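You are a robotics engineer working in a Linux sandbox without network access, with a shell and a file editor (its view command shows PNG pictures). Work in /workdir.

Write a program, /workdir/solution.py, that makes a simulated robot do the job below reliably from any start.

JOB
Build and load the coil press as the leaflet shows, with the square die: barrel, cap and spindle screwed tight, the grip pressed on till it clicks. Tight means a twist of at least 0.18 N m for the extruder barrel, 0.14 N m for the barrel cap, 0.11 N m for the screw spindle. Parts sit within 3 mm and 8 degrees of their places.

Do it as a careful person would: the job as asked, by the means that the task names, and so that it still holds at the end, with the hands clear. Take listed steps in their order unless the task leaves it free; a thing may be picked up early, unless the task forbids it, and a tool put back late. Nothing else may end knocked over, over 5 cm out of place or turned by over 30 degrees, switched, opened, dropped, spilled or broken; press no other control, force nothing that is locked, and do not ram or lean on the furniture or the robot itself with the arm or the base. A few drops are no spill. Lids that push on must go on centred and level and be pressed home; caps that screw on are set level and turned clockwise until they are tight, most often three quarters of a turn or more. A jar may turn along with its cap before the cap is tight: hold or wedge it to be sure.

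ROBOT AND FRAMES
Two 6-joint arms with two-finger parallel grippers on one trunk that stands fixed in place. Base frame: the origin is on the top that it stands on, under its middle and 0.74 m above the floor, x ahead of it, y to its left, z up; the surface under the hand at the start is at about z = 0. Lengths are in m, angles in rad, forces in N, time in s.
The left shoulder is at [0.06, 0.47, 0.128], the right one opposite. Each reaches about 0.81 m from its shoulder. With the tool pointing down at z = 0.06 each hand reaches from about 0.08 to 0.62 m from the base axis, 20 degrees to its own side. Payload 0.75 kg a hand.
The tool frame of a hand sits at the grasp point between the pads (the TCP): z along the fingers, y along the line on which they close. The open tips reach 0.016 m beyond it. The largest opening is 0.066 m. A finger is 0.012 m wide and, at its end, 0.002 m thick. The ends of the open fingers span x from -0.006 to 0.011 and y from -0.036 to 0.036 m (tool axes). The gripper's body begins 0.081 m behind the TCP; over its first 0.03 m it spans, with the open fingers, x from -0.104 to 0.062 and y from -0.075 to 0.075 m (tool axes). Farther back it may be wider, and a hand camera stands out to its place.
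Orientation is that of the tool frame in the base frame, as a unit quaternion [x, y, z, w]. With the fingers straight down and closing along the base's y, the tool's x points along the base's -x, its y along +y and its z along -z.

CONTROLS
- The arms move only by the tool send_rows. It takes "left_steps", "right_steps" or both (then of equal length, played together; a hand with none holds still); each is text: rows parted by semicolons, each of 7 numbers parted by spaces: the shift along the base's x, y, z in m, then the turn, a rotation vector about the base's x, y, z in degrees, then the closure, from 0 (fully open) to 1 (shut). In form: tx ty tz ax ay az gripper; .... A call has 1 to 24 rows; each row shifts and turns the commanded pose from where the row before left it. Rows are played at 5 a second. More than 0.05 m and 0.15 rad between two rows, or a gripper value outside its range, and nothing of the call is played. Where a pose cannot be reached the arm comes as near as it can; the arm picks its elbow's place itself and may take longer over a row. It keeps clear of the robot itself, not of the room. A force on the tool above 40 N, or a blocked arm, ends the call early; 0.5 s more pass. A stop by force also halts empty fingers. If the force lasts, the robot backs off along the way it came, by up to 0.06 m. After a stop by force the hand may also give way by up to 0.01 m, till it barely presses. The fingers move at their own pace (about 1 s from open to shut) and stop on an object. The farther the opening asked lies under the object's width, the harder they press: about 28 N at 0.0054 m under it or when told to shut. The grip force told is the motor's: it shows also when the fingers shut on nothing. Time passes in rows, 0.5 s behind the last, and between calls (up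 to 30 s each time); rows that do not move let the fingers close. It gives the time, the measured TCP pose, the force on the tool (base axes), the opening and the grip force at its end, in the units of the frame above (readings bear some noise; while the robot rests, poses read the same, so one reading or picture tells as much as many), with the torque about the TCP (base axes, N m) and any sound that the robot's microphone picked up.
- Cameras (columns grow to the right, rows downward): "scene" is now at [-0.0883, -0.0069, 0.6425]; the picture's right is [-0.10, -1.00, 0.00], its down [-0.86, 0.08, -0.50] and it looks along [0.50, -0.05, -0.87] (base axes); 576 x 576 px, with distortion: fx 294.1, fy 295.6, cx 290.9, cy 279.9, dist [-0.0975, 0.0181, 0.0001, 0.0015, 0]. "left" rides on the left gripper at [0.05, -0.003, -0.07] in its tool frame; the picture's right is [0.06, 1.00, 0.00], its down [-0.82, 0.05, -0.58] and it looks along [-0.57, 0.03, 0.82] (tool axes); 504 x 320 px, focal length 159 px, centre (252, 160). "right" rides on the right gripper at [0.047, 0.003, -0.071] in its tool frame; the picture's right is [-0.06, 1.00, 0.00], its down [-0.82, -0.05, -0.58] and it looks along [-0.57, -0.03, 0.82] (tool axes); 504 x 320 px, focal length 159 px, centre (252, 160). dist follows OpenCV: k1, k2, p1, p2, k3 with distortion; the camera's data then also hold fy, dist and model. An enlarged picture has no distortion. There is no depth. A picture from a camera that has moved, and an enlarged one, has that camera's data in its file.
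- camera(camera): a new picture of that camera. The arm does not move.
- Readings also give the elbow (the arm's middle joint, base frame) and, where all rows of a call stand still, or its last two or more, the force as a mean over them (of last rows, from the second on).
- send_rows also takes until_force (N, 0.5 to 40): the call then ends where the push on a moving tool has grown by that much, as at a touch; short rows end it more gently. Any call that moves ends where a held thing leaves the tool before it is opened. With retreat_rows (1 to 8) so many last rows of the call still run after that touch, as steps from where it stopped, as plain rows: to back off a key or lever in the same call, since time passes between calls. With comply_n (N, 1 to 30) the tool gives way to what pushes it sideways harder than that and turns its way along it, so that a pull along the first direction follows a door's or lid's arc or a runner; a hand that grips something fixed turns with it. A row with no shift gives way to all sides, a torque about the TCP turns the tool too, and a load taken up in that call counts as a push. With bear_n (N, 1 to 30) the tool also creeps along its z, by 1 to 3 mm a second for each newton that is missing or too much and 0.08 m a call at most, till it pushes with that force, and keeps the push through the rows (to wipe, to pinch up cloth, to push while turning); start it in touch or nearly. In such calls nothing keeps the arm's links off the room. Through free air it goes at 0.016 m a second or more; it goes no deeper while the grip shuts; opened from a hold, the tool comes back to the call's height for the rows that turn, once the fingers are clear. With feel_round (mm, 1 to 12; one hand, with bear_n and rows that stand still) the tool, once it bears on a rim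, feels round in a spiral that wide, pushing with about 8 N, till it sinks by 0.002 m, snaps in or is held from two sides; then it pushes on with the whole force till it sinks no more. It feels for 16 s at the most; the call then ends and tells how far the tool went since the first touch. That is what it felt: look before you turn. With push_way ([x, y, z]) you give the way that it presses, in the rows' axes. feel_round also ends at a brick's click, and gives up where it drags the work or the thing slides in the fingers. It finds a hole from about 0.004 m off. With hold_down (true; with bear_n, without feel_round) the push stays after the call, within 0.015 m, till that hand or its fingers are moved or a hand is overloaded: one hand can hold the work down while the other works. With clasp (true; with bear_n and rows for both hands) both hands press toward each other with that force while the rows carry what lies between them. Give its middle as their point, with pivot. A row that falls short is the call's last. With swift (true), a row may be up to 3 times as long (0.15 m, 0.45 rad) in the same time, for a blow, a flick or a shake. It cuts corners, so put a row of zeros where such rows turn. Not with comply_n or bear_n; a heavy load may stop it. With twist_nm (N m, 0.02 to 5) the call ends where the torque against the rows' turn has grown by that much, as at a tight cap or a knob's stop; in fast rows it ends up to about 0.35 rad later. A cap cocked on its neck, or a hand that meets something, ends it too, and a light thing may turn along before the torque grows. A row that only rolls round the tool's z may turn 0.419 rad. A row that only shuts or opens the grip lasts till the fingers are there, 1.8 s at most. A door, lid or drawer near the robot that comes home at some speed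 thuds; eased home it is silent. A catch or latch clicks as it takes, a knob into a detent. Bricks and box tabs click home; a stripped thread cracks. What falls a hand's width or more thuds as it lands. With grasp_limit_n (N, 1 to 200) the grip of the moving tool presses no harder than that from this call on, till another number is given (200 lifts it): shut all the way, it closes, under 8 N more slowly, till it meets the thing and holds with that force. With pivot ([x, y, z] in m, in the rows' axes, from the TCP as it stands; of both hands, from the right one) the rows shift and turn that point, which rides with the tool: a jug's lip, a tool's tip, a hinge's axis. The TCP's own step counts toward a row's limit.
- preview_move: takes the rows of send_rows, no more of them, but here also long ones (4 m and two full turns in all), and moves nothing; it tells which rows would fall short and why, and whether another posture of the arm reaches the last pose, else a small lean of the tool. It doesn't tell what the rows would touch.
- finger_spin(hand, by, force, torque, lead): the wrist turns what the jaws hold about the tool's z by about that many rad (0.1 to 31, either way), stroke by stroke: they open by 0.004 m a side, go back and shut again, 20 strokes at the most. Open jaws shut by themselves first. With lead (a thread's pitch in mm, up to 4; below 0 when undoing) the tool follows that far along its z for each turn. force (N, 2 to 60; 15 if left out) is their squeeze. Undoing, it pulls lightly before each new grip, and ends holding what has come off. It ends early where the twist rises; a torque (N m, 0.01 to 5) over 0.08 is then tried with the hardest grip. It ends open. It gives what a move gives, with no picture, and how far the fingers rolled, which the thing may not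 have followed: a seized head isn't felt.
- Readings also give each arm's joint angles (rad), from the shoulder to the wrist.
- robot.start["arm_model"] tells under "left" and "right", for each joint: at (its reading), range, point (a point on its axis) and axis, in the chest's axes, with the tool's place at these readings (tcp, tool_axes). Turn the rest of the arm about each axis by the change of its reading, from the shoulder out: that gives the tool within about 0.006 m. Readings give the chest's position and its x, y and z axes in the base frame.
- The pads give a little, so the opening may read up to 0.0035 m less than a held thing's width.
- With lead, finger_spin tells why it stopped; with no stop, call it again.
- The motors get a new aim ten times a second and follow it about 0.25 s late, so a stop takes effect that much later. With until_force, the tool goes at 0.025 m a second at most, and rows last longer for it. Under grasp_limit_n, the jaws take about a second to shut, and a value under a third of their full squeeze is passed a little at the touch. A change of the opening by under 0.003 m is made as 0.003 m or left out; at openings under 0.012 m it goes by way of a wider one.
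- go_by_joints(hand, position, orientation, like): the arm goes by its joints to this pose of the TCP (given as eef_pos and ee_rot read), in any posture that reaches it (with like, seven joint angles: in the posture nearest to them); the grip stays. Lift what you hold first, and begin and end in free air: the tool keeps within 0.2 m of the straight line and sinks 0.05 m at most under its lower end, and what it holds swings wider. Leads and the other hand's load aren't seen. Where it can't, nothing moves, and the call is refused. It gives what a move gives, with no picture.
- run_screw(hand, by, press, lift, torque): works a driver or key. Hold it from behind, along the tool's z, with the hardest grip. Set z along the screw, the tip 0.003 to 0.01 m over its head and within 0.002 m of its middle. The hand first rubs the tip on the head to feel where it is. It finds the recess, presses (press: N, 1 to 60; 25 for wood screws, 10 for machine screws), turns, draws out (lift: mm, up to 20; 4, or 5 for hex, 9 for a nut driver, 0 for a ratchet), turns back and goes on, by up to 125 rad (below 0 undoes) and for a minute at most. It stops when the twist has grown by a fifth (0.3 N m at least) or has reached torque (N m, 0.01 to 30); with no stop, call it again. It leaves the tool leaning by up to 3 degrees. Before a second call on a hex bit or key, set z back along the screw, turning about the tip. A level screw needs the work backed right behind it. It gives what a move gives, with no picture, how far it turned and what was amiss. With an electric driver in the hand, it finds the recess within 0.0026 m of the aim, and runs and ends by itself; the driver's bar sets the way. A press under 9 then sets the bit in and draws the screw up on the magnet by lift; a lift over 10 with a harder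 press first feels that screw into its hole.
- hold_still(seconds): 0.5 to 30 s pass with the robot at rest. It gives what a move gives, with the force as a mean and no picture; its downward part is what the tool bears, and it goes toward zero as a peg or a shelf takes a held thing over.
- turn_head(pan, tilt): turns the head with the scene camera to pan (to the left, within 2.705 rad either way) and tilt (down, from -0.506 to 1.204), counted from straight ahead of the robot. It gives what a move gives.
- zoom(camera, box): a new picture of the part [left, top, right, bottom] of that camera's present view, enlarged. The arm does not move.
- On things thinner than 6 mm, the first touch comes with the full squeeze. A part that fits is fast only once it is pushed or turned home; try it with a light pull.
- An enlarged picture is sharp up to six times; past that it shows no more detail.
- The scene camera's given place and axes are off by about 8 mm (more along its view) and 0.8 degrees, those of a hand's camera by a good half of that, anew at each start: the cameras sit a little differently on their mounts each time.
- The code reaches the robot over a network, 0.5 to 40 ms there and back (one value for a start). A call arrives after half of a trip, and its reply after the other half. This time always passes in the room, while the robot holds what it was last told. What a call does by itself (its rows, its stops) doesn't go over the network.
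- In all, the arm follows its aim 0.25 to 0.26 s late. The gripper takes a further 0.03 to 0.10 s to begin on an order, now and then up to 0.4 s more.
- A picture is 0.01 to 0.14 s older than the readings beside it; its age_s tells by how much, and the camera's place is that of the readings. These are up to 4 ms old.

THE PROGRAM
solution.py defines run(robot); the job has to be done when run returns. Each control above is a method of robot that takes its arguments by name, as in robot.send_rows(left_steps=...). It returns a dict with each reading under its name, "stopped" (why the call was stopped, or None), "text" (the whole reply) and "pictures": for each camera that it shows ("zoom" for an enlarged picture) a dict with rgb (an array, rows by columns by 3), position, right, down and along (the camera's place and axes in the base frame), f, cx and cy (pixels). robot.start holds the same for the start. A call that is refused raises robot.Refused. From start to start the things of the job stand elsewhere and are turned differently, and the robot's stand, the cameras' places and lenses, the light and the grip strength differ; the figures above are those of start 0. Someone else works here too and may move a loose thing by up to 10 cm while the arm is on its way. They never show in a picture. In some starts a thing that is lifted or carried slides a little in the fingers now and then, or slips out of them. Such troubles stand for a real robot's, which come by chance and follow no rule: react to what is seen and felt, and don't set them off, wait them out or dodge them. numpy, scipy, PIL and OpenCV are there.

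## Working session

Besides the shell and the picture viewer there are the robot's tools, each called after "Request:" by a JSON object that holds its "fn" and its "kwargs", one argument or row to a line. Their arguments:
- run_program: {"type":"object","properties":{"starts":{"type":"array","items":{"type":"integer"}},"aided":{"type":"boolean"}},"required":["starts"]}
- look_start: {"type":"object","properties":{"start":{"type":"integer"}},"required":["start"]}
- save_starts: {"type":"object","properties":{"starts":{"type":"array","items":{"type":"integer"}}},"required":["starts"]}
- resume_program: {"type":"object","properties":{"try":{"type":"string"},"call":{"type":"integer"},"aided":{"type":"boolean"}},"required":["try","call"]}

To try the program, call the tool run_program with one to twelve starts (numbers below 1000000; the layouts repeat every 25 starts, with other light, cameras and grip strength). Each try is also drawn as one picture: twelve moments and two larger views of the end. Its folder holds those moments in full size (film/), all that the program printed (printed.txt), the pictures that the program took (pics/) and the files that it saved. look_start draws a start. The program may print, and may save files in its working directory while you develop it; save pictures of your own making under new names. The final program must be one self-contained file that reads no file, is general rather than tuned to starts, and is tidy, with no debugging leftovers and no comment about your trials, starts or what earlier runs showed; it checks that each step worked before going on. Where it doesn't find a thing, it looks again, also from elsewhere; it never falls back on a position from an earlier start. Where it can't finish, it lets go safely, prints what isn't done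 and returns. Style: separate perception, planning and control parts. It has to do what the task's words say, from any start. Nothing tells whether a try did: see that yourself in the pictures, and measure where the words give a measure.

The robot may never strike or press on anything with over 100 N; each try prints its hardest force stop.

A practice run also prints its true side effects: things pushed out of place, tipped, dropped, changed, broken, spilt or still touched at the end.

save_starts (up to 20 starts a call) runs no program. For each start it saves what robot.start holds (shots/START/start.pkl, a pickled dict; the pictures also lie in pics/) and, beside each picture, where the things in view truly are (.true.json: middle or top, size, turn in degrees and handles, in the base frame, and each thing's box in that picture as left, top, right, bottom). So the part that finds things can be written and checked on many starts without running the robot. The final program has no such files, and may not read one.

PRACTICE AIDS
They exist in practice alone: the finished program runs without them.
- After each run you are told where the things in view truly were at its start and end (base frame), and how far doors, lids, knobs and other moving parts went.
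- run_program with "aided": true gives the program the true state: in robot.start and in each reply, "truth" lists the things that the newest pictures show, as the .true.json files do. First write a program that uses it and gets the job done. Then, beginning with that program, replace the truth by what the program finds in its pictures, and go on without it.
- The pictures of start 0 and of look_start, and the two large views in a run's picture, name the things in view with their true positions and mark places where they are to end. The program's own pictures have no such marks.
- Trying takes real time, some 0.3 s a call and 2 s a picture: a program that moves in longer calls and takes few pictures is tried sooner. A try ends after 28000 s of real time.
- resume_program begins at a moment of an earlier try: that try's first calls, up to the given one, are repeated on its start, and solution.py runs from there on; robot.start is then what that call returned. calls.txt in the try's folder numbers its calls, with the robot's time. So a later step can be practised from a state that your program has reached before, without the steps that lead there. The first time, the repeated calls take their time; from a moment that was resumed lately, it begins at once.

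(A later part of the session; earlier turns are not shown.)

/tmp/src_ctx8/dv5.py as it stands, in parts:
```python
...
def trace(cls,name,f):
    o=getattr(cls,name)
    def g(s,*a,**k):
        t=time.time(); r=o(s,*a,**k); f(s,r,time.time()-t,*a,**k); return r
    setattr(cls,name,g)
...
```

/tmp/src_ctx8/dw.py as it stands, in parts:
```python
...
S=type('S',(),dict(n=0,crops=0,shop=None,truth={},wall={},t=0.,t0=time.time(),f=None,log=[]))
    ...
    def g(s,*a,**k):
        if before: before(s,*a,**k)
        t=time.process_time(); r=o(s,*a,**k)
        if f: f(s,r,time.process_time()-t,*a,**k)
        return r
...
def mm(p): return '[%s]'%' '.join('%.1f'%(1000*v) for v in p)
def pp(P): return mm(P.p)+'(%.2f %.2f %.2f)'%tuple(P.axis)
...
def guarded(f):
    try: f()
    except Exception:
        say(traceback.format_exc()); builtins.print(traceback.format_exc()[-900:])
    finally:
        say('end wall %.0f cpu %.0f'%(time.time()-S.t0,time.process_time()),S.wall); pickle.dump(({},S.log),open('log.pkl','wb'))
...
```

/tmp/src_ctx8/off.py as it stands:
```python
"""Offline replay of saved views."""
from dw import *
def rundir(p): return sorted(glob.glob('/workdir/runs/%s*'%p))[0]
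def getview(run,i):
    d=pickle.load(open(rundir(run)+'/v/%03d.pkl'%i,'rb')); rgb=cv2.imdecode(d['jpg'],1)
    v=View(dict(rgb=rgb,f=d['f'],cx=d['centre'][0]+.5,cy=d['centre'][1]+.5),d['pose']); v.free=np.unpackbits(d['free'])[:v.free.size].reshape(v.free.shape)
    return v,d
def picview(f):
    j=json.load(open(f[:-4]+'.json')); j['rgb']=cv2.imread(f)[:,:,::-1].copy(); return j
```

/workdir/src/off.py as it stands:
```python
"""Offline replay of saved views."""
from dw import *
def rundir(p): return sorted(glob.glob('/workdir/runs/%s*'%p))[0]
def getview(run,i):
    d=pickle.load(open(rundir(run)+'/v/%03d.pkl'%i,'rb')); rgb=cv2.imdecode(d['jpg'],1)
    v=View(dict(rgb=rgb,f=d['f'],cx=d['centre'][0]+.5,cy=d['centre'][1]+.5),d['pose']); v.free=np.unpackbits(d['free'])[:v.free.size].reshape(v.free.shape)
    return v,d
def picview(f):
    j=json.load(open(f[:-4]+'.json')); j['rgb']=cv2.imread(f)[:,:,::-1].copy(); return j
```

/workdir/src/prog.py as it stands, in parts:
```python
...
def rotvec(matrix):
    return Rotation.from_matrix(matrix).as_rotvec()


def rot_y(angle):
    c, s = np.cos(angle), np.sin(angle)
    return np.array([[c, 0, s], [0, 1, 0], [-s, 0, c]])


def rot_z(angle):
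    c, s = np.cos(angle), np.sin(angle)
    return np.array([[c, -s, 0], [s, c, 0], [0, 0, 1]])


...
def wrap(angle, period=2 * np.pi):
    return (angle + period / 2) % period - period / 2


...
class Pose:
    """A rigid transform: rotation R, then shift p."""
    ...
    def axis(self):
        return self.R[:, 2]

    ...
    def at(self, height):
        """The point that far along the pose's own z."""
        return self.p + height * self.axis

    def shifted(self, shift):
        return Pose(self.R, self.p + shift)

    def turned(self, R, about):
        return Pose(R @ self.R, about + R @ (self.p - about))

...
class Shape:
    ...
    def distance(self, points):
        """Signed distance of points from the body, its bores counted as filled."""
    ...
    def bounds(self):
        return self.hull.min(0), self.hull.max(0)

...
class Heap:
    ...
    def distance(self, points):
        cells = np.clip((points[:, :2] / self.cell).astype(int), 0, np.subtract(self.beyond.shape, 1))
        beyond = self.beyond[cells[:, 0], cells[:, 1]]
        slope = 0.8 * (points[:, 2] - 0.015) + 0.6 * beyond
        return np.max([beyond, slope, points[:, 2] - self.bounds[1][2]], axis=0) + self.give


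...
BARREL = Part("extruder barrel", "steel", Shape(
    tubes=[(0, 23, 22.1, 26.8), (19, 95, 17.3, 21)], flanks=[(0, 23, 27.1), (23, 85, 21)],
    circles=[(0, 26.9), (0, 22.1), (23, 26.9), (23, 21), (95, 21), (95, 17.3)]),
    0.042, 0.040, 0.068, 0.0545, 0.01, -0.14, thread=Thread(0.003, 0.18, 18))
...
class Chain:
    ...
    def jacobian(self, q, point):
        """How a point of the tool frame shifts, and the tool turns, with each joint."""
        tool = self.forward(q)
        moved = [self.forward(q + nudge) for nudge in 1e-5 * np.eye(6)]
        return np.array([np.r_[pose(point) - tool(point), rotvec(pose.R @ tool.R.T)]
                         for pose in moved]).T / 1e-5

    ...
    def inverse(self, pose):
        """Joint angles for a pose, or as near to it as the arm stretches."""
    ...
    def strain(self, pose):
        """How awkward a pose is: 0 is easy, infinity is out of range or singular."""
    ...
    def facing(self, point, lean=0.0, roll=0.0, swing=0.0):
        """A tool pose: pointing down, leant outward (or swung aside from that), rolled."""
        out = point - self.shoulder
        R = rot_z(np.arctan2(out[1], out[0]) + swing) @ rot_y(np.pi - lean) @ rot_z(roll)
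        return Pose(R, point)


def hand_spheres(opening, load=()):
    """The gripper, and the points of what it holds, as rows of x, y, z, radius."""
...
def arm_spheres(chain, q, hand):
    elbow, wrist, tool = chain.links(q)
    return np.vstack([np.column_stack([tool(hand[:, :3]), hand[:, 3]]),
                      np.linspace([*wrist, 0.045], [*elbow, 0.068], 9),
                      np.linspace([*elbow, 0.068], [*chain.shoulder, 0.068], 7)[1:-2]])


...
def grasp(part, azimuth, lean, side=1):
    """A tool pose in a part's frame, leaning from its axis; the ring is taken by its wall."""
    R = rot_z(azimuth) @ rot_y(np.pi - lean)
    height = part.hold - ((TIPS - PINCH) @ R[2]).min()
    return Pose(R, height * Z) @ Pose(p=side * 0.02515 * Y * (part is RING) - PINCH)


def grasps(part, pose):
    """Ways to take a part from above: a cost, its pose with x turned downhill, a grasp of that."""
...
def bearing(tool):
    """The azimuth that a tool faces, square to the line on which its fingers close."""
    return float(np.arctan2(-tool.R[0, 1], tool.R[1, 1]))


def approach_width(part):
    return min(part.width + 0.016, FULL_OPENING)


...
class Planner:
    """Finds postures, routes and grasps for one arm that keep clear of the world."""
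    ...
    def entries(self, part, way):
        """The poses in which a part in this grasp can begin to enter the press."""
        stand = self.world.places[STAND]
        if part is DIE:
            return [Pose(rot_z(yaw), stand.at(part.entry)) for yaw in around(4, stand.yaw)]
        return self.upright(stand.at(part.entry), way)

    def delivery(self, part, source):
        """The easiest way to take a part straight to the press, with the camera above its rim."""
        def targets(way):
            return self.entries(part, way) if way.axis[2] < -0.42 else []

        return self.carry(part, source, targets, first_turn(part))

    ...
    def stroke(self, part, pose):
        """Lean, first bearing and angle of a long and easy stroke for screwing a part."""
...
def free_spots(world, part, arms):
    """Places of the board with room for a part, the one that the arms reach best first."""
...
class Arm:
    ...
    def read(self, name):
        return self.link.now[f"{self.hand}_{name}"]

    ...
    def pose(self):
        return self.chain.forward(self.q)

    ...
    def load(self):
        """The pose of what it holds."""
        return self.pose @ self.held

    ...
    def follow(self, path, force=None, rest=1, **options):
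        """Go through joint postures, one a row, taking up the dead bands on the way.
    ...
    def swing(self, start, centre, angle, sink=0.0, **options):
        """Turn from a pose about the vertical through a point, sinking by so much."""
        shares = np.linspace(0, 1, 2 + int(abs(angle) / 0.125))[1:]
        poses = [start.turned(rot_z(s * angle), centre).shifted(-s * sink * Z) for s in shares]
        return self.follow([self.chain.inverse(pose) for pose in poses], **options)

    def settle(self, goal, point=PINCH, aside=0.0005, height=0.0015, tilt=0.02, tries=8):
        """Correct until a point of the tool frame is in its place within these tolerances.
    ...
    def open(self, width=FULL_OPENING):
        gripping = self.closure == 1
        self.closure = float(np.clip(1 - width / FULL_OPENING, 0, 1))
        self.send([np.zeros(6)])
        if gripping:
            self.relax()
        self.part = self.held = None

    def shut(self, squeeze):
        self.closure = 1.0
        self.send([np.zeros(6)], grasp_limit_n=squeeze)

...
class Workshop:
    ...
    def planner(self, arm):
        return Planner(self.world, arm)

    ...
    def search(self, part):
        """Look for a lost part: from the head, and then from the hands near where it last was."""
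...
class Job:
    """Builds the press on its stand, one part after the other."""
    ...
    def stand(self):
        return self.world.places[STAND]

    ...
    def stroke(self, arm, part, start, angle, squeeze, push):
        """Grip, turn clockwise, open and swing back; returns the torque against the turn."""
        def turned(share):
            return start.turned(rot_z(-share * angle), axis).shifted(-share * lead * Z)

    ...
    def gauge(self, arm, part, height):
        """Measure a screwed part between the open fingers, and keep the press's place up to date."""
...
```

```bash
cd /workdir && cat > exp/o6.py <<'E'
import sys,re,glob,collections
# score of the last on-press sighting before each "is in place"
R=collections.defaultdict(list)
for d in sorted(glob.glob('/workdir/runs/0*')):
    if d.split('/')[-1][:3] not in sys.argv[1:]: continue
    T=open(d+'/trace.txt').read().split('\n'); last=None
    for l in T:
        m=re.search(r' c\d+ . (.*) \[.* e([\d.]+) c([\d.]+) s([\d.]+) ',l)
        if m and 'stand' not in m[1]: last=m
        m=re.search(r'>> The (.*) is in place',l)
        if m: R[m[1]].append('%.0f/%.0f'%(100*float(last[2]),100*float(last[4])))
for k,v in R.items(): print(k,*v)
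E
python exp/o6.py 050 051; cat > exp/o7.py <<'E'
import sys; sys.path.insert(0,'/workdir/src')
from off import *
def whyt(W,arm,part,t):
    hand=np.vstack([hand_spheres(approach_width(part)), hand_spheres(part.width)[:20]]); o={}
    for up in (0.004,.044):
        sp=arm_spheres(arm.chain,arm.chain.inverse(t.shifted(up*Z)),hand)
        for th,Q in W.places.items():
            if th is not part:
                d=th.shape.distance(Q.inv(sp[:,:3]))-sp[:,3]
                if d.min()<.002: o.setdefault(th.name[-6:],'%.0f@%d'%(d.min()*1000,d.argmin()))
    return '%.1f%s'%(arm.chain.strain(t),''.join(' %s %s'%kv for kv in o.items()))
if __name__=='__main__':
  for run,ck,part,leans in (('051_start160','6',CAP,(32,46,56)),('051_start152','7',SPINDLE,(32,46,56,66))):
    w=pickle.load(open(rundir(run)+'/ck_%s.pkl'%ck,'rb')); W=w.world; arm=w.builder; print(run,'leaflet',pp(W.places[LEAFLET]),np.degrees(W.places[LEAFLET].yaw),'stand',pp(W.places[STAND]),arm.chain.shoulder)
    for lean in leans:
        way=grasp(part,0,np.radians(lean))
        for tg in Planner(W,arm).entries(part,way)[:6]:
            if round(np.degrees(wrap(tg.yaw-bearing(arm.chain.facing(tg.p))))) in (18,34,50): print(lean,[whyt(W,arm,part,(tg@way).turned(rot_z(-a),tg.p)) for a in (0,.5,1)])
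E
python exp/o7.py
```

```text
sealing ring 79/65 76/63 86/87 78/66 75/71 81/74 78/74 74/67 82/77 47/48 77/69
square die 62/56 71/67 58/55 61/55 61/58 65/59 54/54 65/61 68/62 71/67 66/66
extruder barrel 75/76 76/75 72/67 73/70 69/69 82/80 77/75 76/77 81/78 79/73 73/72
terracotta clay plug 73/73 72/71 70/67 69/70 69/66 78/77 68/65 69/66 78/78 67/40
white clay plug 80/80 79/80 85/85 79/78 85/83 83/82 84/84 86/86 69/69
extruder piston 76/72 68/61 76/75 82/81 81/82 87/83 83/81 78/49
barrel cap 87/81 84/80 81/79 88/82 90/85 92/74 62/36
screw spindle 70/61 71/65 48/50 74/70 74/66
black hand grip 68/63 64/67
051_start160 leaflet [194.4 -117.1 -0.2](0.01 0.00 1.00) 102.21417846524731 stand [470.4 -104.2 11.6](0.00 0.00 1.00) [ 0.06 -0.47  0.13]
32 ['0.0', '0.0', '0.1 eaflet -10@190']
32 ['0.1', '0.0', '0.1']
32 ['0.4 eaflet -3@190', '0.1', '0.0']
46 ['0.1', '0.2', '0.1']
46 ['0.1', '0.2', '0.1']
46 ['0.1', '0.1', '0.2']
56 ['0.4', '0.6', '0.2']
56 ['0.2', '0.6', '0.2']
56 ['0.2', '0.3', '0.6']
051_start152 leaflet [255.9 -35.4 0.2](0.00 0.00 1.00) 93.46122761059026 stand [544.8 -77.5 11.9](0.00 0.00 1.00) [ 0.07 -0.46  0.13]
32 ['1.2', '1.1', 'inf eaflet -28@188']
32 ['2.2', '1.0', '1.5 eaflet -17@188']
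32 ['inf', '1.3', '1.0']
46 ['0.2', '0.1', '0.9']
46 ['0.7', '0.0', '0.3']
46 ['1.5', '0.3', '0.0']
56 ['0.1', '0.2', '0.4']
56 ['0.2', '0.3', '0.1']
56 ['0.9', '0.1', '0.2']
66 ['0.4', '0.6', '0.2']
66 ['0.2', 'inf', '0.2']
66 ['0.5', '0.3', '0.7']
```

```bash
cd /workdir && cat > exp/o8.py <<'E'
import sys; sys.path.insert(0,'/workdir/src'); sys.path.insert(0,'/workdir/exp')
from off import *
from o7 import whyt
S.quiet=True
for run,ck,part in (('051_start160','6',CAP),('051_start152','7',SPINDLE)):
    w=pickle.load(open(rundir(run)+'/ck_%s.pkl'%ck,'rb')); W=w.world; L,R=w.arms
    sp=free_spots(W,part,[L,R]); print(run,[tuple(np.round(s[:2]*1000).astype(int).tolist()) for s in sp])
    for s in sp[:3]:
        az=bearing(R.chain.facing(s))
        if part is CAP: print([whyt(W,R,part,Pose(p=s)@grasp(part,az,np.radians(l))) for l in (24,32,46,56)])
        else:
            level = Pose(rot_y(np.pi / 2), (-part.height / 2, 0, part.shape.bounds[1][0]))
            P=Pose(rot_z(az+np.pi),s)@level
            G=sorted([(R.chain.strain(e@g)+c,i,e,g) for i,(c,e,g) in enumerate(grasps(part,P)) if g.axis[2]<-.42],key=lambda x:x[:2])
            print([(round(np.degrees(np.arcsin(-g.R[2,0]))),whyt(W,R,part,e@g)) for c,i,e,g in G[:60:15]])
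    print('map of builder delivery cost (rows x=.40..62, cols y=-.2...2)')
    if part is CAP:
      for x in np.arange(.41,.62,.05):
        print(' '.join('%4.1f'%Planner(W,R).delivery(part,Pose(p=(x,y,.012))).cost for y in np.arange(-.05,.16,.04)))
E
python exp/o8.py
```

```text
051_start160 [(411, 50), (451, 50), (491, 30), (411, 90), (451, 10), (531, 10), (451, 90), (491, 70), (491, -10), (571, -10)]
['0.6 eaflet -72@189', '0.0 eaflet -54@189', '0.6 eaflet -42@190', 'inf eaflet -41@190']
['1.1 eaflet -72@190', '0.5 eaflet -68@189', '0.5 eaflet -54@190 stand -3@142', 'inf eaflet -52@190 stand -9@143']
['1.6 eaflet -78@190 barrel -12@143 y plug -7@143 piston 0@143', '0.6 eaflet -70@190 stand -3@142 re die -3@142 barrel -20@143 y plug -10@143 piston -12@143', '0.4 eaflet -61@190 stand -6@143 g ring -0@128 re die 1@143 barrel -10@143 y plug -8@129 piston 0@115', 'inf eaflet -59@190 stand -10@129 g ring 0@131 re die 1@115 barrel -7@115 y plug -7@115 piston 1@115']
map of builder delivery cost (rows x=.40..62, cols y=-.2...2)
 inf  inf  inf  inf  inf  inf
 inf  inf  inf  inf  inf  inf
 inf  inf  inf  inf  inf  inf
 inf  inf  inf  inf  inf  inf
 inf  inf  inf  inf  inf  inf
051_start152 [(437, 63), (437, 3), (437, -37), (436, 103), (476, 83), (438, -77), (516, 83), (556, 84), (438, -117), (516, 123)]
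[(-65, '0.3 eaflet -34@187'), (60, '0.4 eaflet -19@187'), (46, '0.7 eaflet -40@185'), (-50, '0.3 eaflet -17@186')]
[(-65, '0.0 eaflet -10@186'), (56, '0.5 eaflet -9@60'), (52, '0.4  board 2@0 eaflet -17@61'), (46, '0.8 eaflet -28@157')]
[(-65, '0.0 eaflet -6@154'), (60, '0.2  board 1@1 eaflet -39@184'), (-65, '0.1'), (32, '0.6 eaflet -46@184')]
map of builder delivery cost (rows x=.40..62, cols y=-.2...2)
```

```bash
cd /workdir && cat > exp/o9.py <<'E'
import sys; sys.path.insert(0,'/workdir/src')
import re
# strokes and gauges, compact
d=__import__('glob').glob('/workdir/runs/%s*'%sys.argv[1])[0]; a,b=map(int,sys.argv[2:4]); out=[]
for l in open(d+'/trace.txt'):
    m=re.match(r'#(\d+)',l)
    if not m or not a<=int(m[1])<=b: continue
    if k:=re.search(r'stroke (\S+) deg N(\d+) Mz (\S+) (\S+) op (\S+) F(\d+)',l): out.append('%s°N%s:%s,%s'%(k[1],k[6],k[3].replace('0.','.'),k[4].replace('0.','.')))
    elif k:=re.search(r'mid-stand \[([^\]]*)\] TRUE mid-stand \[([^\]]*)\] y(\S+) t(\d+)',l): out.append('| #%s seen[%s] T[%s] y%s t%s\n'%(m[1],k[1],k[2].replace('.0',''),k[3],k[4]))
    elif '>>' in l or 'STOP' in l: out.append(l)
print(' '.join(out))
E
python exp/o9.py 051_start165 255 415; python exp/o9.py 051_start165 575 687
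```

```text
| #256 seen[-169.3 -258.8 65.9] T[-163 -259 68] y-1 t90
 | #257 seen[-169.3 -258.3 66.0] T[-163 -259 68] y-1 t90
 | #264 seen[-169.5 -256.1 25.5] T[-163 -257 27] y17 t95
 | #270 seen[-163.2 -259.0 26.0] T[-163 -257 27] y17 t95
 | #273 seen[-163.6 -258.8 25.4] T[-163 -257 27] y17 t95
 | #279 seen[-165.2 -260.3 64.4] T[-164 -259 66] y11 t93
 | #284 seen[-0.9 -2.1 135.9] T[2 -3 138] y-161 t1
 | #292 seen[0.2 0.4 109.4] T[2 0 111] y141 t1
 | #299 seen[0.7 0.1 109.7] T[2 0 111] y141 t1
 69°N16:.07,.22 69°N16:.08,.23 69°N15:.08,.22 69°N16:.09,.22 | #323 seen[0.4 0.3 107.6] T[2 0 109] y-121 t1
 69°N17:.10,.21 69°N16:.05,.22 69°N16:.11,.16 69°N16:.03,.22 | #348 seen[0.4 -0.2 105.3] T[2 0 107] y-20 t1
 69°N16:-.02,.24 69°N16:.06,.20 69°N16:.03,.18 69°N16:.06,.18 | #374 seen[0.6 -0.2 103.3] T[1 0 105] y100 t1
 69°N16:.10,.25 69°N17:.27,.08 | #387 seen[0.6 -0.1 102.4] T[1 0 104] y8 t1
 69°N16:.11,.11 69°N16:.15,.23 | #400 seen[0.5 -0.1 102.6] T[2 0 104] y7 t1
 69°N18:.04,.24 69°N18:.09,.20 | #413 seen[0.5 -0.1 102.6] T[2 0 104] y6 t1
 #413 t923 >> The extruder barrel stopped turning under a twist of 0.04 N m.
 #415 t926 >> The extruder barrel is in place.

| #576 seen[-0.3 0.6 181.1] T[3 -1 184] y125 t1
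 | #584 seen[-0.4 0.7 155.4] T[3 0 158] y66 t1
 | #591 seen[-0.4 1.0 155.3] T[3 0 158] y66 t1
 86°N16:.12,.25 86°N15:.13,.26 86°N15:.16,.30 86°N16:.17,.29 | #618 seen[0.3 0.4 152.3] T[3 0 155] y62 t1
 86°N14:.13,.31 86°N14:.08,.23 86°N15:.08,.28 86°N15:.13,.27 | #644 seen[0.1 -0.0 149.3] T[3 0 152] y61 t1
 86°N15:.08,.25 86°N16:-.01,.47 | #657 seen[1.2 0.2 148.5] T[3 0 151] y-59 t1
 86°N15:.06,.32 86°N16:.01,.27 | #672 seen[-1.7 -2.2 148.4] T[3 0 151] y-64 t1
 86°N18:.15,.23 86°N18:.39,.43 | #685 seen[1.8 -7.1 148.7] T[5 0 153] y-76 t2
 #685 t1498 >> The barrel cap stopped turning under a twist of 0.19 N m.
 #687 t1500 >> The barrel cap is in place.
```

```bash
cd /workdir && python exp/o9.py 051_start151 215 378 | cut -c1-150; python exp/o9.py 051_start164 270 360 | cut -c1-150; python exp/o9.py 051_start160 150 248 | cut -c1-150; python exp/o9.py 051_start164 570 674 | cut -c1-150;
```

```text
34°N17:.04,.12 | #219 seen[-0.7 -0.1 107.5] T[0 0 107] y-52 t0
 34°N19:.00,.15 34°N17:-.03,.22 34°N18:.05,.17 34°N18:-.05,.16 | #244 seen[-1.0 -0.2 106.5] T[0 0 106] y-172 t0
 34°N18:-.02,.15 34°N17:.01,.12 34°N18:-.08,.15 34°N17:.01,.15 | #270 seen[-0.9 -0.3 105.4] T[0 0 105] y68 t0
 34°N17:.00,.16 34°N19:-.02,.11 34°N18:-.03,.18 34°N17:.01,.13 | #296 seen[-0.5 -0.1 104.4] T[0 0 104] y-52 t0
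 34°N17:.00,.15 34°N17:.00,.11 34°N17:.07,.16 34°N18:-.01,.17 | #324 seen[-0.6 -0.4 103.5] T[0 0 103] y-172 t0
 34°N18:.06,.19 34°N19:.06,.14 34°N17:.00,.18 34°N18:-.04,.42 | #349 seen[-1.2 -0.5 102.4] T[0 0 102] y69 t0
 34°N18:.13,.13 34°N18:.12,.07 | #362 seen[-0.4 -0.3 102.4] T[0 0 102] y66 t0
 34°N20:.30,.10 34°N20:.24,.09 | #376 seen[-0.3 0.0 102.3] T[0 0 102] y65 t0
 #376 t652 >> The extruder barrel stopped turning under a twist of 0.11 N m.
 #378 t655 >> The extruder barrel is in place.

69°N16:.13,.34 69°N16:.10,.30 69°N16:.15,.30 69°N16:.13,.24 | #292 seen[0.3 -0.3 108.1] T[0 0 107] y-97 t0
 69°N16:.14,.34 69°N16:.13,.26 69°N16:-.02,.28 69°N16:.15,.34 | #318 seen[-0.0 -0.1 106.1] T[0 0 105] y6 t0
 69°N16:.13,.27 69°N16:.09,.27 69°N16:.12,.32 69°N16:.15,.34 | #344 seen[0.3 -0.0 103.6] T[0 0 103] y90 t0
 69°N20:.50,.66 69°N19:.35,.74 | #358 seen[0.1 0.3 103.5] T[0 0 103] y59 t0
 #358 t680 >> The extruder barrel stopped turning under a twist of 0.36 N m.
 #360 t684 >> The extruder barrel is in place.

| #154 seen[0.2 -0.8 109.8] T[0 0 110] y-168 t0
 86°N16:.19,.32 86°N16:.19,.26 86°N15:.21,.25 86°N17:.16,.33 | #181 seen[0.2 -0.5 106.8] T[0 0 107] y-158 t0
 86°N15:.17,.32 86°N16:.20,.34 86°N16:.21,.32 86°N15:.23,.27 | #207 seen[0.1 -0.3 104.0] T[0 0 104] y-150 t0
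 86°N16:.22,.32 86°N16:.24,.33 | #220 seen[0.1 0.2 102.9] T[0 0 102] y56 t0
 86°N20:.40,-.26 86°N19:.42,.39 | #233 seen[-0.2 -0.3 102.8] T[0 0 102] y54 t0
 86°N19:.29,.33 86°N21:.44,.41 | #246 seen[-0.2 -0.2 102.6] T[0 0 102] y53 t0
 #246 t538 >> The extruder barrel stopped turning under a twist of 0.18 N m.
 #248 t542 >> The extruder barrel is in place.

| #572 seen[-2.4 1.9 180.8] T[-3 3 181] y175 t0
 | #580 seen[0.4 0.3 155.7] T[0 0 156] y121 t0
 | #587 seen[0.9 -0.7 155.8] T[0 0 156] y121 t0
 86°N15:.09,.36 86°N16:.19,.37 86°N16:.23,.42 86°N16:.19,.38 | #614 seen[0.1 -0.1 152.8] T[0 0 153] y132 t0
 86°N15:.17,.33 86°N16:.21,.28 86°N16:.23,.41 86°N14:.18,.30 | #643 seen[0.4 0.1 149.5] T[0 0 150] y132 t0
 86°N15:.22,.37 86°N16:.54,.83 | #658 seen[-3.5 3.9 148.6] T[0 0 149] y-5 t0
 86°N18:.38,.82 86°N16:.09,.88 | #672 seen[-4.0 6.8 148.6] T[0 0 149] y-11 t0
 #672 t1322 >> The barrel cap stopped turning under a twist of 0.41 N m.
 #674 t1325 >> The barrel cap is in place.
```

```bash
cd /workdir && cat > exp/o10.py <<'E'
import sys; sys.path.insert(0,'/workdir/src')
from off import *
run,a,b,h=sys.argv[1],int(sys.argv[2]),int(sys.argv[3]),sys.argv[4]
log=pickle.load(open(rundir(run)+'/log.pkl','rb'))[1]; w=pickle.load(open(rundir(run)+'/ck_3.pkl','rb')); arm=[x for x in w.arms if x.hand==h][0]; st=w.world.places[STAND]
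last=None
for i in range(a,b):
    c,k,r=log[i]
    if c!='send_rows': continue
    w.link.now=r; P=arm.pose; q=arm.q; J=arm.chain.jacobian(q,np.zeros(3)); tau=J.T@np.r_[r[h+'_wrist_force'],r[h+'_moment']]
    s=np.array([x.split() for x in k[h+'_steps'].split(';')],float)
    if last is not None: print(i,'cmd %5.1f got %5.1f'%(s[:,5].sum(),np.degrees(rotvec(P.R@last.R.T)[2])),'pinch',mm(P(PINCH)-st.p),'op %.1f F%2.0f'%(r[h+'_opening']*1e3,r[h+'_finger_force']),'Mz %.2f'%r[h+'_moment'][2],'tau',np.round(tau,2),'dq',np.round((q-lq)*1e3).astype(int))
    last=P; lq=q
E
python exp/o10.py 051_start151 324 337 right; echo; python exp/o10.py 051_start151 348 376 right
```

```text
325 cmd   0.0 got   0.2 pinch [1.4 1.5 105.2] op 41.1 F16 Mz 0.07 tau [ 0.31 -1.95 -0.38  0.07  0.48 -0.01] dq [  0   0   2   9  -5 -10]
326 cmd -20.0 got -21.0 pinch [1.5 1.4 104.9] op 40.3 F18 Mz 0.06 tau [-0.74  2.02 -3.06 -0.04 -2.72  0.09] dq [  98  -31   60 -477 -116  747]
327 cmd -13.5 got -13.7 pinch [1.5 1.1 104.7] op 40.3 F18 Mz 0.19 tau [-1.66 -1.38  1.59 -0.08  1.24  0.05] dq [  65   23  -38 -313   86  487]
328 cmd   0.0 got  -0.3 pinch [0.1 1.1 98.1] op 56.2 F 0 Mz 0.12 tau [-0.94 -1.21  0.5  -0.09  0.55  0.03] dq [ 3 12 -5 -1 13  6]
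329 cmd  33.6 got  34.7 pinch [2.3 1.6 105.8] op 56.2 F 0 Mz -0.13 tau [ 2.1   0.78  4.84 -0.12  2.97 -0.02] dq [ -166    -8    -6   800    -2 -1245]
330 cmd  -0.0 got   0.2 pinch [1.5 -0.3 103.8] op 56.2 F 0 Mz -0.10 tau [ 1.04  0.79  4.61 -0.17  2.74  0.04] dq [  0   1  -1 -14  11   6]
331 cmd   0.0 got   0.2 pinch [0.7 0.4 103.5] op 41.1 F15 Mz 0.11 tau [ 0.4  -1.2   1.54 -0.15  1.47 -0.09] dq [-1  2 -2  9  6 -7]
332 cmd -20.1 got -21.5 pinch [1.3 1.0 102.6] op 40.3 F19 Mz 0.06 tau [-0.6   1.33 -4.1   0.07 -3.07  0.16] dq [ 103  -27   54 -503 -113  777]
333 cmd -13.5 got -13.7 pinch [0.7 0.8 102.5] op 40.3 F18 Mz 0.14 tau [-1.7  -0.32  3.7   0.29  2.35  0.18] dq [  64   25  -44 -299   98  476]
334 cmd   0.0 got  -0.1 pinch [0.0 -0.6 99.5] op 56.2 F 0 Mz 0.09 tau [-1.84  0.92  4.41  0.19  2.62  0.07] dq [ 0  3  0 -1  8  0]
335 cmd  33.9 got  35.2 pinch [2.8 4.1 108.9] op 56.2 F 0 Mz -0.11 tau [ 1.8   1.39  5.46 -0.3   3.2  -0.06] dq [ -166    -3   -16   816    -7 -1259]
336 cmd  -0.2 got   0.3 pinch [2.3 0.2 103.5] op 56.2 F 0 Mz -0.11 tau [ 1.27  0.68  3.84 -0.09  2.29  0.03] dq [-4  5  1 -9 15 -2]

350 cmd   0.0 got  -0.1 pinch [1.0 1.9 104.2] op 41.1 F16 Mz 0.07 tau [-0.38 -3.26 -2.73  0.33 -0.7   0.1 ] dq [ 1  1 -1  4 -3  2]
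351 cmd -20.0 got -20.4 pinch [-1.5 -0.4 103.3] op 41.4 F18 Mz 0.13 tau [-0.2   2.1  -1.8  -0.02 -1.88 -0.01] dq [  99  -39   71 -482 -113  737]
352 cmd -13.5 got -14.4 pinch [-1.1 0.3 101.5] op 40.3 F19 Mz 0.13 tau [-0.56 -2.47  1.8   0.21  1.7   0.09] dq [  67   32  -49 -314   98  502]
353 cmd   0.0 got   0.1 pinch [-2.3 0.1 95.5] op 56.2 F 0 Mz 0.08 tau [-0.03 -0.35  2.25  0.14  1.37 -0.02] dq [-1  8  2  9  1 -6]
354 cmd  33.4 got  34.8 pinch [3.3 0.0 106.9] op 56.2 F 0 Mz -0.13 tau [ 1.45  1.29  5.4  -0.33  3.11 -0.03] dq [ -171   -10    -9   808    -8 -1262]
355 cmd   0.2 got   0.1 pinch [2.1 -0.2 103.6] op 56.2 F 0 Mz -0.06 tau [ 1.03  0.57  4.27 -0.34  2.55 -0.09] dq [ 1  4  0 -2  7  3]
356 cmd   0.0 got   0.4 pinch [0.5 1.1 102.4] op 41.1 F16 Mz 0.06 tau [ 0.52 -1.61  1.18 -0.1   1.43 -0.03] dq [ 1  5 -7  2 13  0]
357 cmd -20.6 got -21.6 pinch [-1.0 -0.1 101.3] op 41.4 F18 Mz 0.12 tau [ 0.37  0.65 -4.9   0.02 -3.02 -0.02] dq [ 107  -35   66 -525 -116  794]
358 cmd -13.5 got -14.0 pinch [-0.7 0.2 100.5] op 40.3 F19 Mz 0.07 tau [-0.79 -0.73  3.32  0.1   2.25 -0.02] dq [  63   30  -51 -296  103  480]
359 cmd   0.0 got  -0.0 pinch [-1.0 0.3 98.1] op 56.2 F 0 Mz 0.10 tau [-0.72  0.38  3.7   0.2   2.21 -0.02] dq [ 0  4  0  3 -1 -1]
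360 cmd  33.8 got  34.8 pinch [3.8 1.4 106.8] op 56.2 F 0 Mz -0.10 tau [ 1.46  1.33  5.41 -0.31  3.14 -0.03] dq [ -168    -4   -14   807    -5 -1260]
362 cmd   0.1 got   0.2 pinch [0.6 0.6 103.8] op 56.2 F 0 Mz -0.08 tau [ 0.81  0.62  4.19 -0.21  2.53  0.02] dq [ 1  3 -4 -5 23 10]
363 cmd   0.0 got   0.2 pinch [0.2 1.0 103.6] op 41.1 F18 Mz 0.06 tau [ 0.03 -2.79  0.44 -0.04  1.24  0.01] dq [ 0  1  0  2  1 -5]
364 cmd -20.1 got -21.0 pinch [-1.9 -0.7 101.3] op 41.4 F20 Mz 0.30 tau [-0.76 -0.28 -2.58 -0.06 -1.79 -0.03] dq [ 103  -33   63 -501 -105  764]
365 cmd -13.6 got -14.0 pinch [-2.1 -0.1 99.8] op 40.7 F17 Mz 0.10 tau [-1.1  -1.77  3.31  0.28  2.52  0.13] dq [  65   29  -43 -302   91  486]
366 cmd   0.0 got  -0.1 pinch [-2.5 -1.7 90.5] op 55.5 F 0 Mz 0.01 tau [-1.41  0.13  3.86  0.15  2.61  0.02] dq [ 0 16 -3 -2 11 -2]
367 cmd  33.7 got  34.9 pinch [2.8 2.7 108.8] op 55.5 F 0 Mz -0.12 tau [ 1.38  1.01  5.2  -0.33  3.08 -0.03] dq [ -168   -19   -10   816   -23 -1259]
368 cmd  -0.2 got  -0.1 pinch [1.5 0.7 105.8] op 55.5 F 0 Mz -0.10 tau [ 0.75 -1.05  1.29  0.04  1.01 -0.  ] dq [  0   4  -5 -14  19  17]
369 cmd   0.6 got   0.5 pinch [-0.6 -0.5 100.8] op 55.5 F 0 Mz 0.01 tau [ 0.6  -0.4   2.61 -0.06  1.93  0.05] dq [-1  6 -1  1 15 -6]
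370 cmd   0.0 got   0.2 pinch [-0.7 -0.5 100.5] op 41.1 F18 Mz -0.08 tau [ 0.59 -0.31  3.15 -0.03  2.06  0.08] dq [ 1  0  0 -5  0 -1]
371 cmd -20.8 got -21.2 pinch [-2.4 -1.3 98.6] op 41.4 F20 Mz 0.24 tau [ 0.28 -0.64 -4.37  0.   -2.75 -0.07] dq [ 102  -34   67 -489 -115  759]
372 cmd -13.6 got -14.3 pinch [-3.0 -0.4 96.4] op 40.3 F16 Mz 0.09 tau [-0.81 -1.88  3.69  0.29  2.8   0.07] dq [  67   30  -44 -304   92  495]
373 cmd   0.0 got  -0.2 pinch [-3.1 -0.5 89.6] op 56.2 F 0 Mz 0.07 tau [-0.43 -0.23  3.49  0.21  2.24 -0.02] dq [ 2 12 -1 -5  3  7]
374 cmd  33.9 got  35.1 pinch [3.5 0.5 107.2] op 56.2 F 0 Mz -0.13 tau [ 1.63  0.97  5.17 -0.27  3.1  -0.03] dq [ -173   -16   -17   812    -6 -1270]
```

```bash
cd /workdir && cat > exp/p1.py <<'E'
import sys; sys.path.insert(0,'/workdir/src')
import dw
from dw import *
def go(robot,run,ck,part,height,plan):
    w=load(robot,glob.glob('/workdir/runs/%s*/ck_%s.pkl'%(run,ck))[0]); w.link.now=robot.start; job=Job(w); arm=w.builder; arm.closure=1-arm.opening/.066; arm.parked=False
    w.world.places[part]=Pose(p=job.stand.at(height)); lean,first,angle=w.planner(arm).stroke(part,w.world.places[part]); way=grasp(part,first,lean)
    for i in range(2): pose=job.gauge(arm,part,height)
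    print('lean %.0f angle %.0f'%(np.degrees(lean),np.degrees(angle)))
    for N,T,step in plan:
        start=way.shifted(job.stand.at(pose.p[2])); axis=job.stand.p; lead=part.thread.pitch*angle/6.283
        arm.settle(start,aside=.002,height=.0025,tilt=.05,tries=3); arm.shut(N); P=arm.pose
        sh=np.linspace(0,1,2+int(angle/step))[1:]
        stopped=arm.follow([arm.chain.inverse(start.turned(rot_z(-s*angle),axis).shifted(-s*lead*Z)) for s in sh],force=-1.5*Z,twist_nm=T)
        turned=-rotvec(arm.pose.R@P.R.T)[2]; mz=arm.read('moment')[2]
        arm.open(min(part.width+.014,.066)); arm.swing(start.turned(rot_z(-turned),axis),axis,turned); pose=job.gauge(arm,part,pose.p[2])
        t=S.truth
        print('N%d T%.2f turned %.0f Mz %.2f'%(N,T,np.degrees(turned),mz),(stopped or '')[:70],'z %.1f yaw %.0f stand %.1f'%(pose.p[2]*1e3,t[part.name]['yaw'],t['extruder stand']['yaw']))
E
cat > solution.py <<'E'
import sys; sys.path.insert(0,'/workdir/exp')
from p1 import *
def run(robot): guarded(lambda: go(robot,'051_start151','2',BARREL,.057,[(18,.12,.125)]*2+[(18,.18,.125)]*8+[(18,.25,.125),(18,.35,.125),(18,.18,.06),(18,.25,.06),(22,.25,.125),(12,.18,.125),(12,.1,.125)]))
E
```

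```text
(no output)
```

Request:
{"fn": "resume_program", "kwargs": {
  "try": "051_start151",
  "call": 296,
  "aided": true
}}

```text
start 151: the program ran to its end; ended at 712 s after 115 calls; force stops 0; side effects: none; picture: runs/052_start151/film.png
truly, at the start (base frame, m): extruder stand middle [0.53, -0.075, 0.046], turned 90.0 degrees; sealing ring middle [0.49, -0.345, 0.023], turned 90.0 degrees; square die middle [0.58, -0.295, 0.023], turned 90.0 degrees; terracotta clay plug middle [0.393, -0.024, 0.024], turned 55.0 degrees; white clay plug middle [0.508, 0.122, 0.024], turned -124.0 degrees; extruder piston middle [0.399, 0.106, 0.022], turned 153.0 degrees; extruder barrel middle [0.399, -0.265, 0.036], turned -172.0 degrees; barrel cap middle [0.667, 0.171, 0.011], turned 81.0 degrees; screw spindle middle [0.618, 0.256, 0.021], turned 129.0 degrees; black hand grip middle [0.49, 0.22, 0.022], turned -23.0 degrees; coil press leaflet middle [0.213, -0.087, 0.133], turned 90.0 degrees; folded teal t-shirt middle [0.546, 0.668, 0.031], turned 91.0 degrees; folded teal t-shirt middle [0.537, 0.663, 0.01], turned 89.0 degrees; strap die middle [0.58, -0.225, 0.023], turned 90.0 degrees; coil press ware board middle [0.51, -0.075, 0.02], turned 90.0 degrees; teal t-shirt middle [0.382, 0.415, 0.035], its own corners (two of the hem, then the upper outer ends) [[0.462, 0.409, 0.002], [0.383, 0.389, 0.001], [0.364, 0.513, 0.001], [0.442, 0.341, 0.003]], the middle of its top edge [0.289, 0.467, 0.002], 18% lying open
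truly, at the end (base frame, m): extruder stand middle [0.527, -0.076, 0.046], turned 91.0 degrees; sealing ring middle [0.528, -0.077, 0.064], turned 87.0 degrees; terracotta clay plug middle [0.393, -0.024, 0.024], turned 55.0 degrees; white clay plug middle [0.508, 0.122, 0.024], turned -124.0 degrees; extruder piston middle [0.399, 0.106, 0.022], turned 153.0 degrees; extruder barrel middle [0.527, -0.076, 0.114], turned 65.0 degrees; barrel cap middle [0.667, 0.171, 0.011], turned 81.0 degrees; screw spindle middle [0.618, 0.257, 0.021], turned 127.0 degrees; black hand grip middle [0.49, 0.22, 0.022], turned -23.0 degrees; coil press ware board middle [0.51, -0.075, 0.02], turned 90.0 degrees; strap die middle [0.58, -0.225, 0.023], turned 90.0 degrees; coil press leaflet middle [0.213, -0.087, 0.133], turned 90.0 degrees; round die middle [0.58, -0.365, 0.023], turned 90.0 degrees; teal t-shirt middle [0.382, 0.415, 0.035], its own corners (two of the hem, then the upper outer ends) [[0.462, 0.409, 0.002], [0.383, 0.389, 0.001], [0.364, 0.513, 0.001], [0.442, 0.341, 0.003]], the middle of its top edge [0.289, 0.467, 0.002], 18% lying open; folded teal t-shirt middle [0.546, 0.668, 0.031], turned 91.0 degrees; folded teal t-shirt middle [0.537, 0.663, 0.01], turned 89.0 degrees
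lean 40 angle 34
N18 T0.12 turned 35 Mz 0.13  z 56.8 yaw -83 stand 91.0
N18 T0.12 turned 36 Mz 0.18  z 56.7 yaw -112 stand 91.0
N18 T0.18 turned 35 Mz 0.20  z 56.3 yaw -142 stand 91.0
N18 T0.18 turned 35 Mz 0.16  z 56.2 yaw -172 stand 91.0
N18 T0.18 turned 35 Mz 0.14  z 56.1 yaw 158 stand 91.0
N18 T0.18 turned 35 Mz 0.12  z 55.6 yaw 128 stand 91.0
N18 T0.18 turned 35 Mz 0.13  z 55.4 yaw 98 stand 91.0
N18 T0.18 turned 34 Mz 0.36  z 55.4 yaw 69 stand 91.0
N18 T0.18 turned 10 Mz 0.05 stopped in row 3 (right hand): the torque grew by the amount asked; th z 55.3 yaw 66 stand 91.0
N18 T0.18 turned 36 Mz 0.21  z 55.1 yaw 66 stand 91.0
N18 T0.25 turned 12 Mz -0.04 stopped in row 3 (right hand): the torque grew by the amount asked; th z 55.3 yaw 66 stand 91.0
N18 T0.35 turned 35 Mz 0.17  z 55.1 yaw 66 stand 91.0
N18 T0.18 turned 35 Mz 0.18  z 55.3 yaw 66 stand 91.0
N18 T0.25 turned 9 Mz -0.08 stopped in row 4 (right hand): the torque grew by the amount asked; th z 55.1 yaw 66 stand 91.0
N22 T0.25 turned 36 Mz 0.15  z 55.3 yaw 65 stand 91.0
N12 T0.18 turned 35 Mz 0.15  z 55.1 yaw 65 stand 91.0
N12 T0.10 turned 12 Mz 0.00 stopped in row 3 (right hand): the torque grew by the amount asked; th z 55.0 yaw 65 stand 91.0
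```

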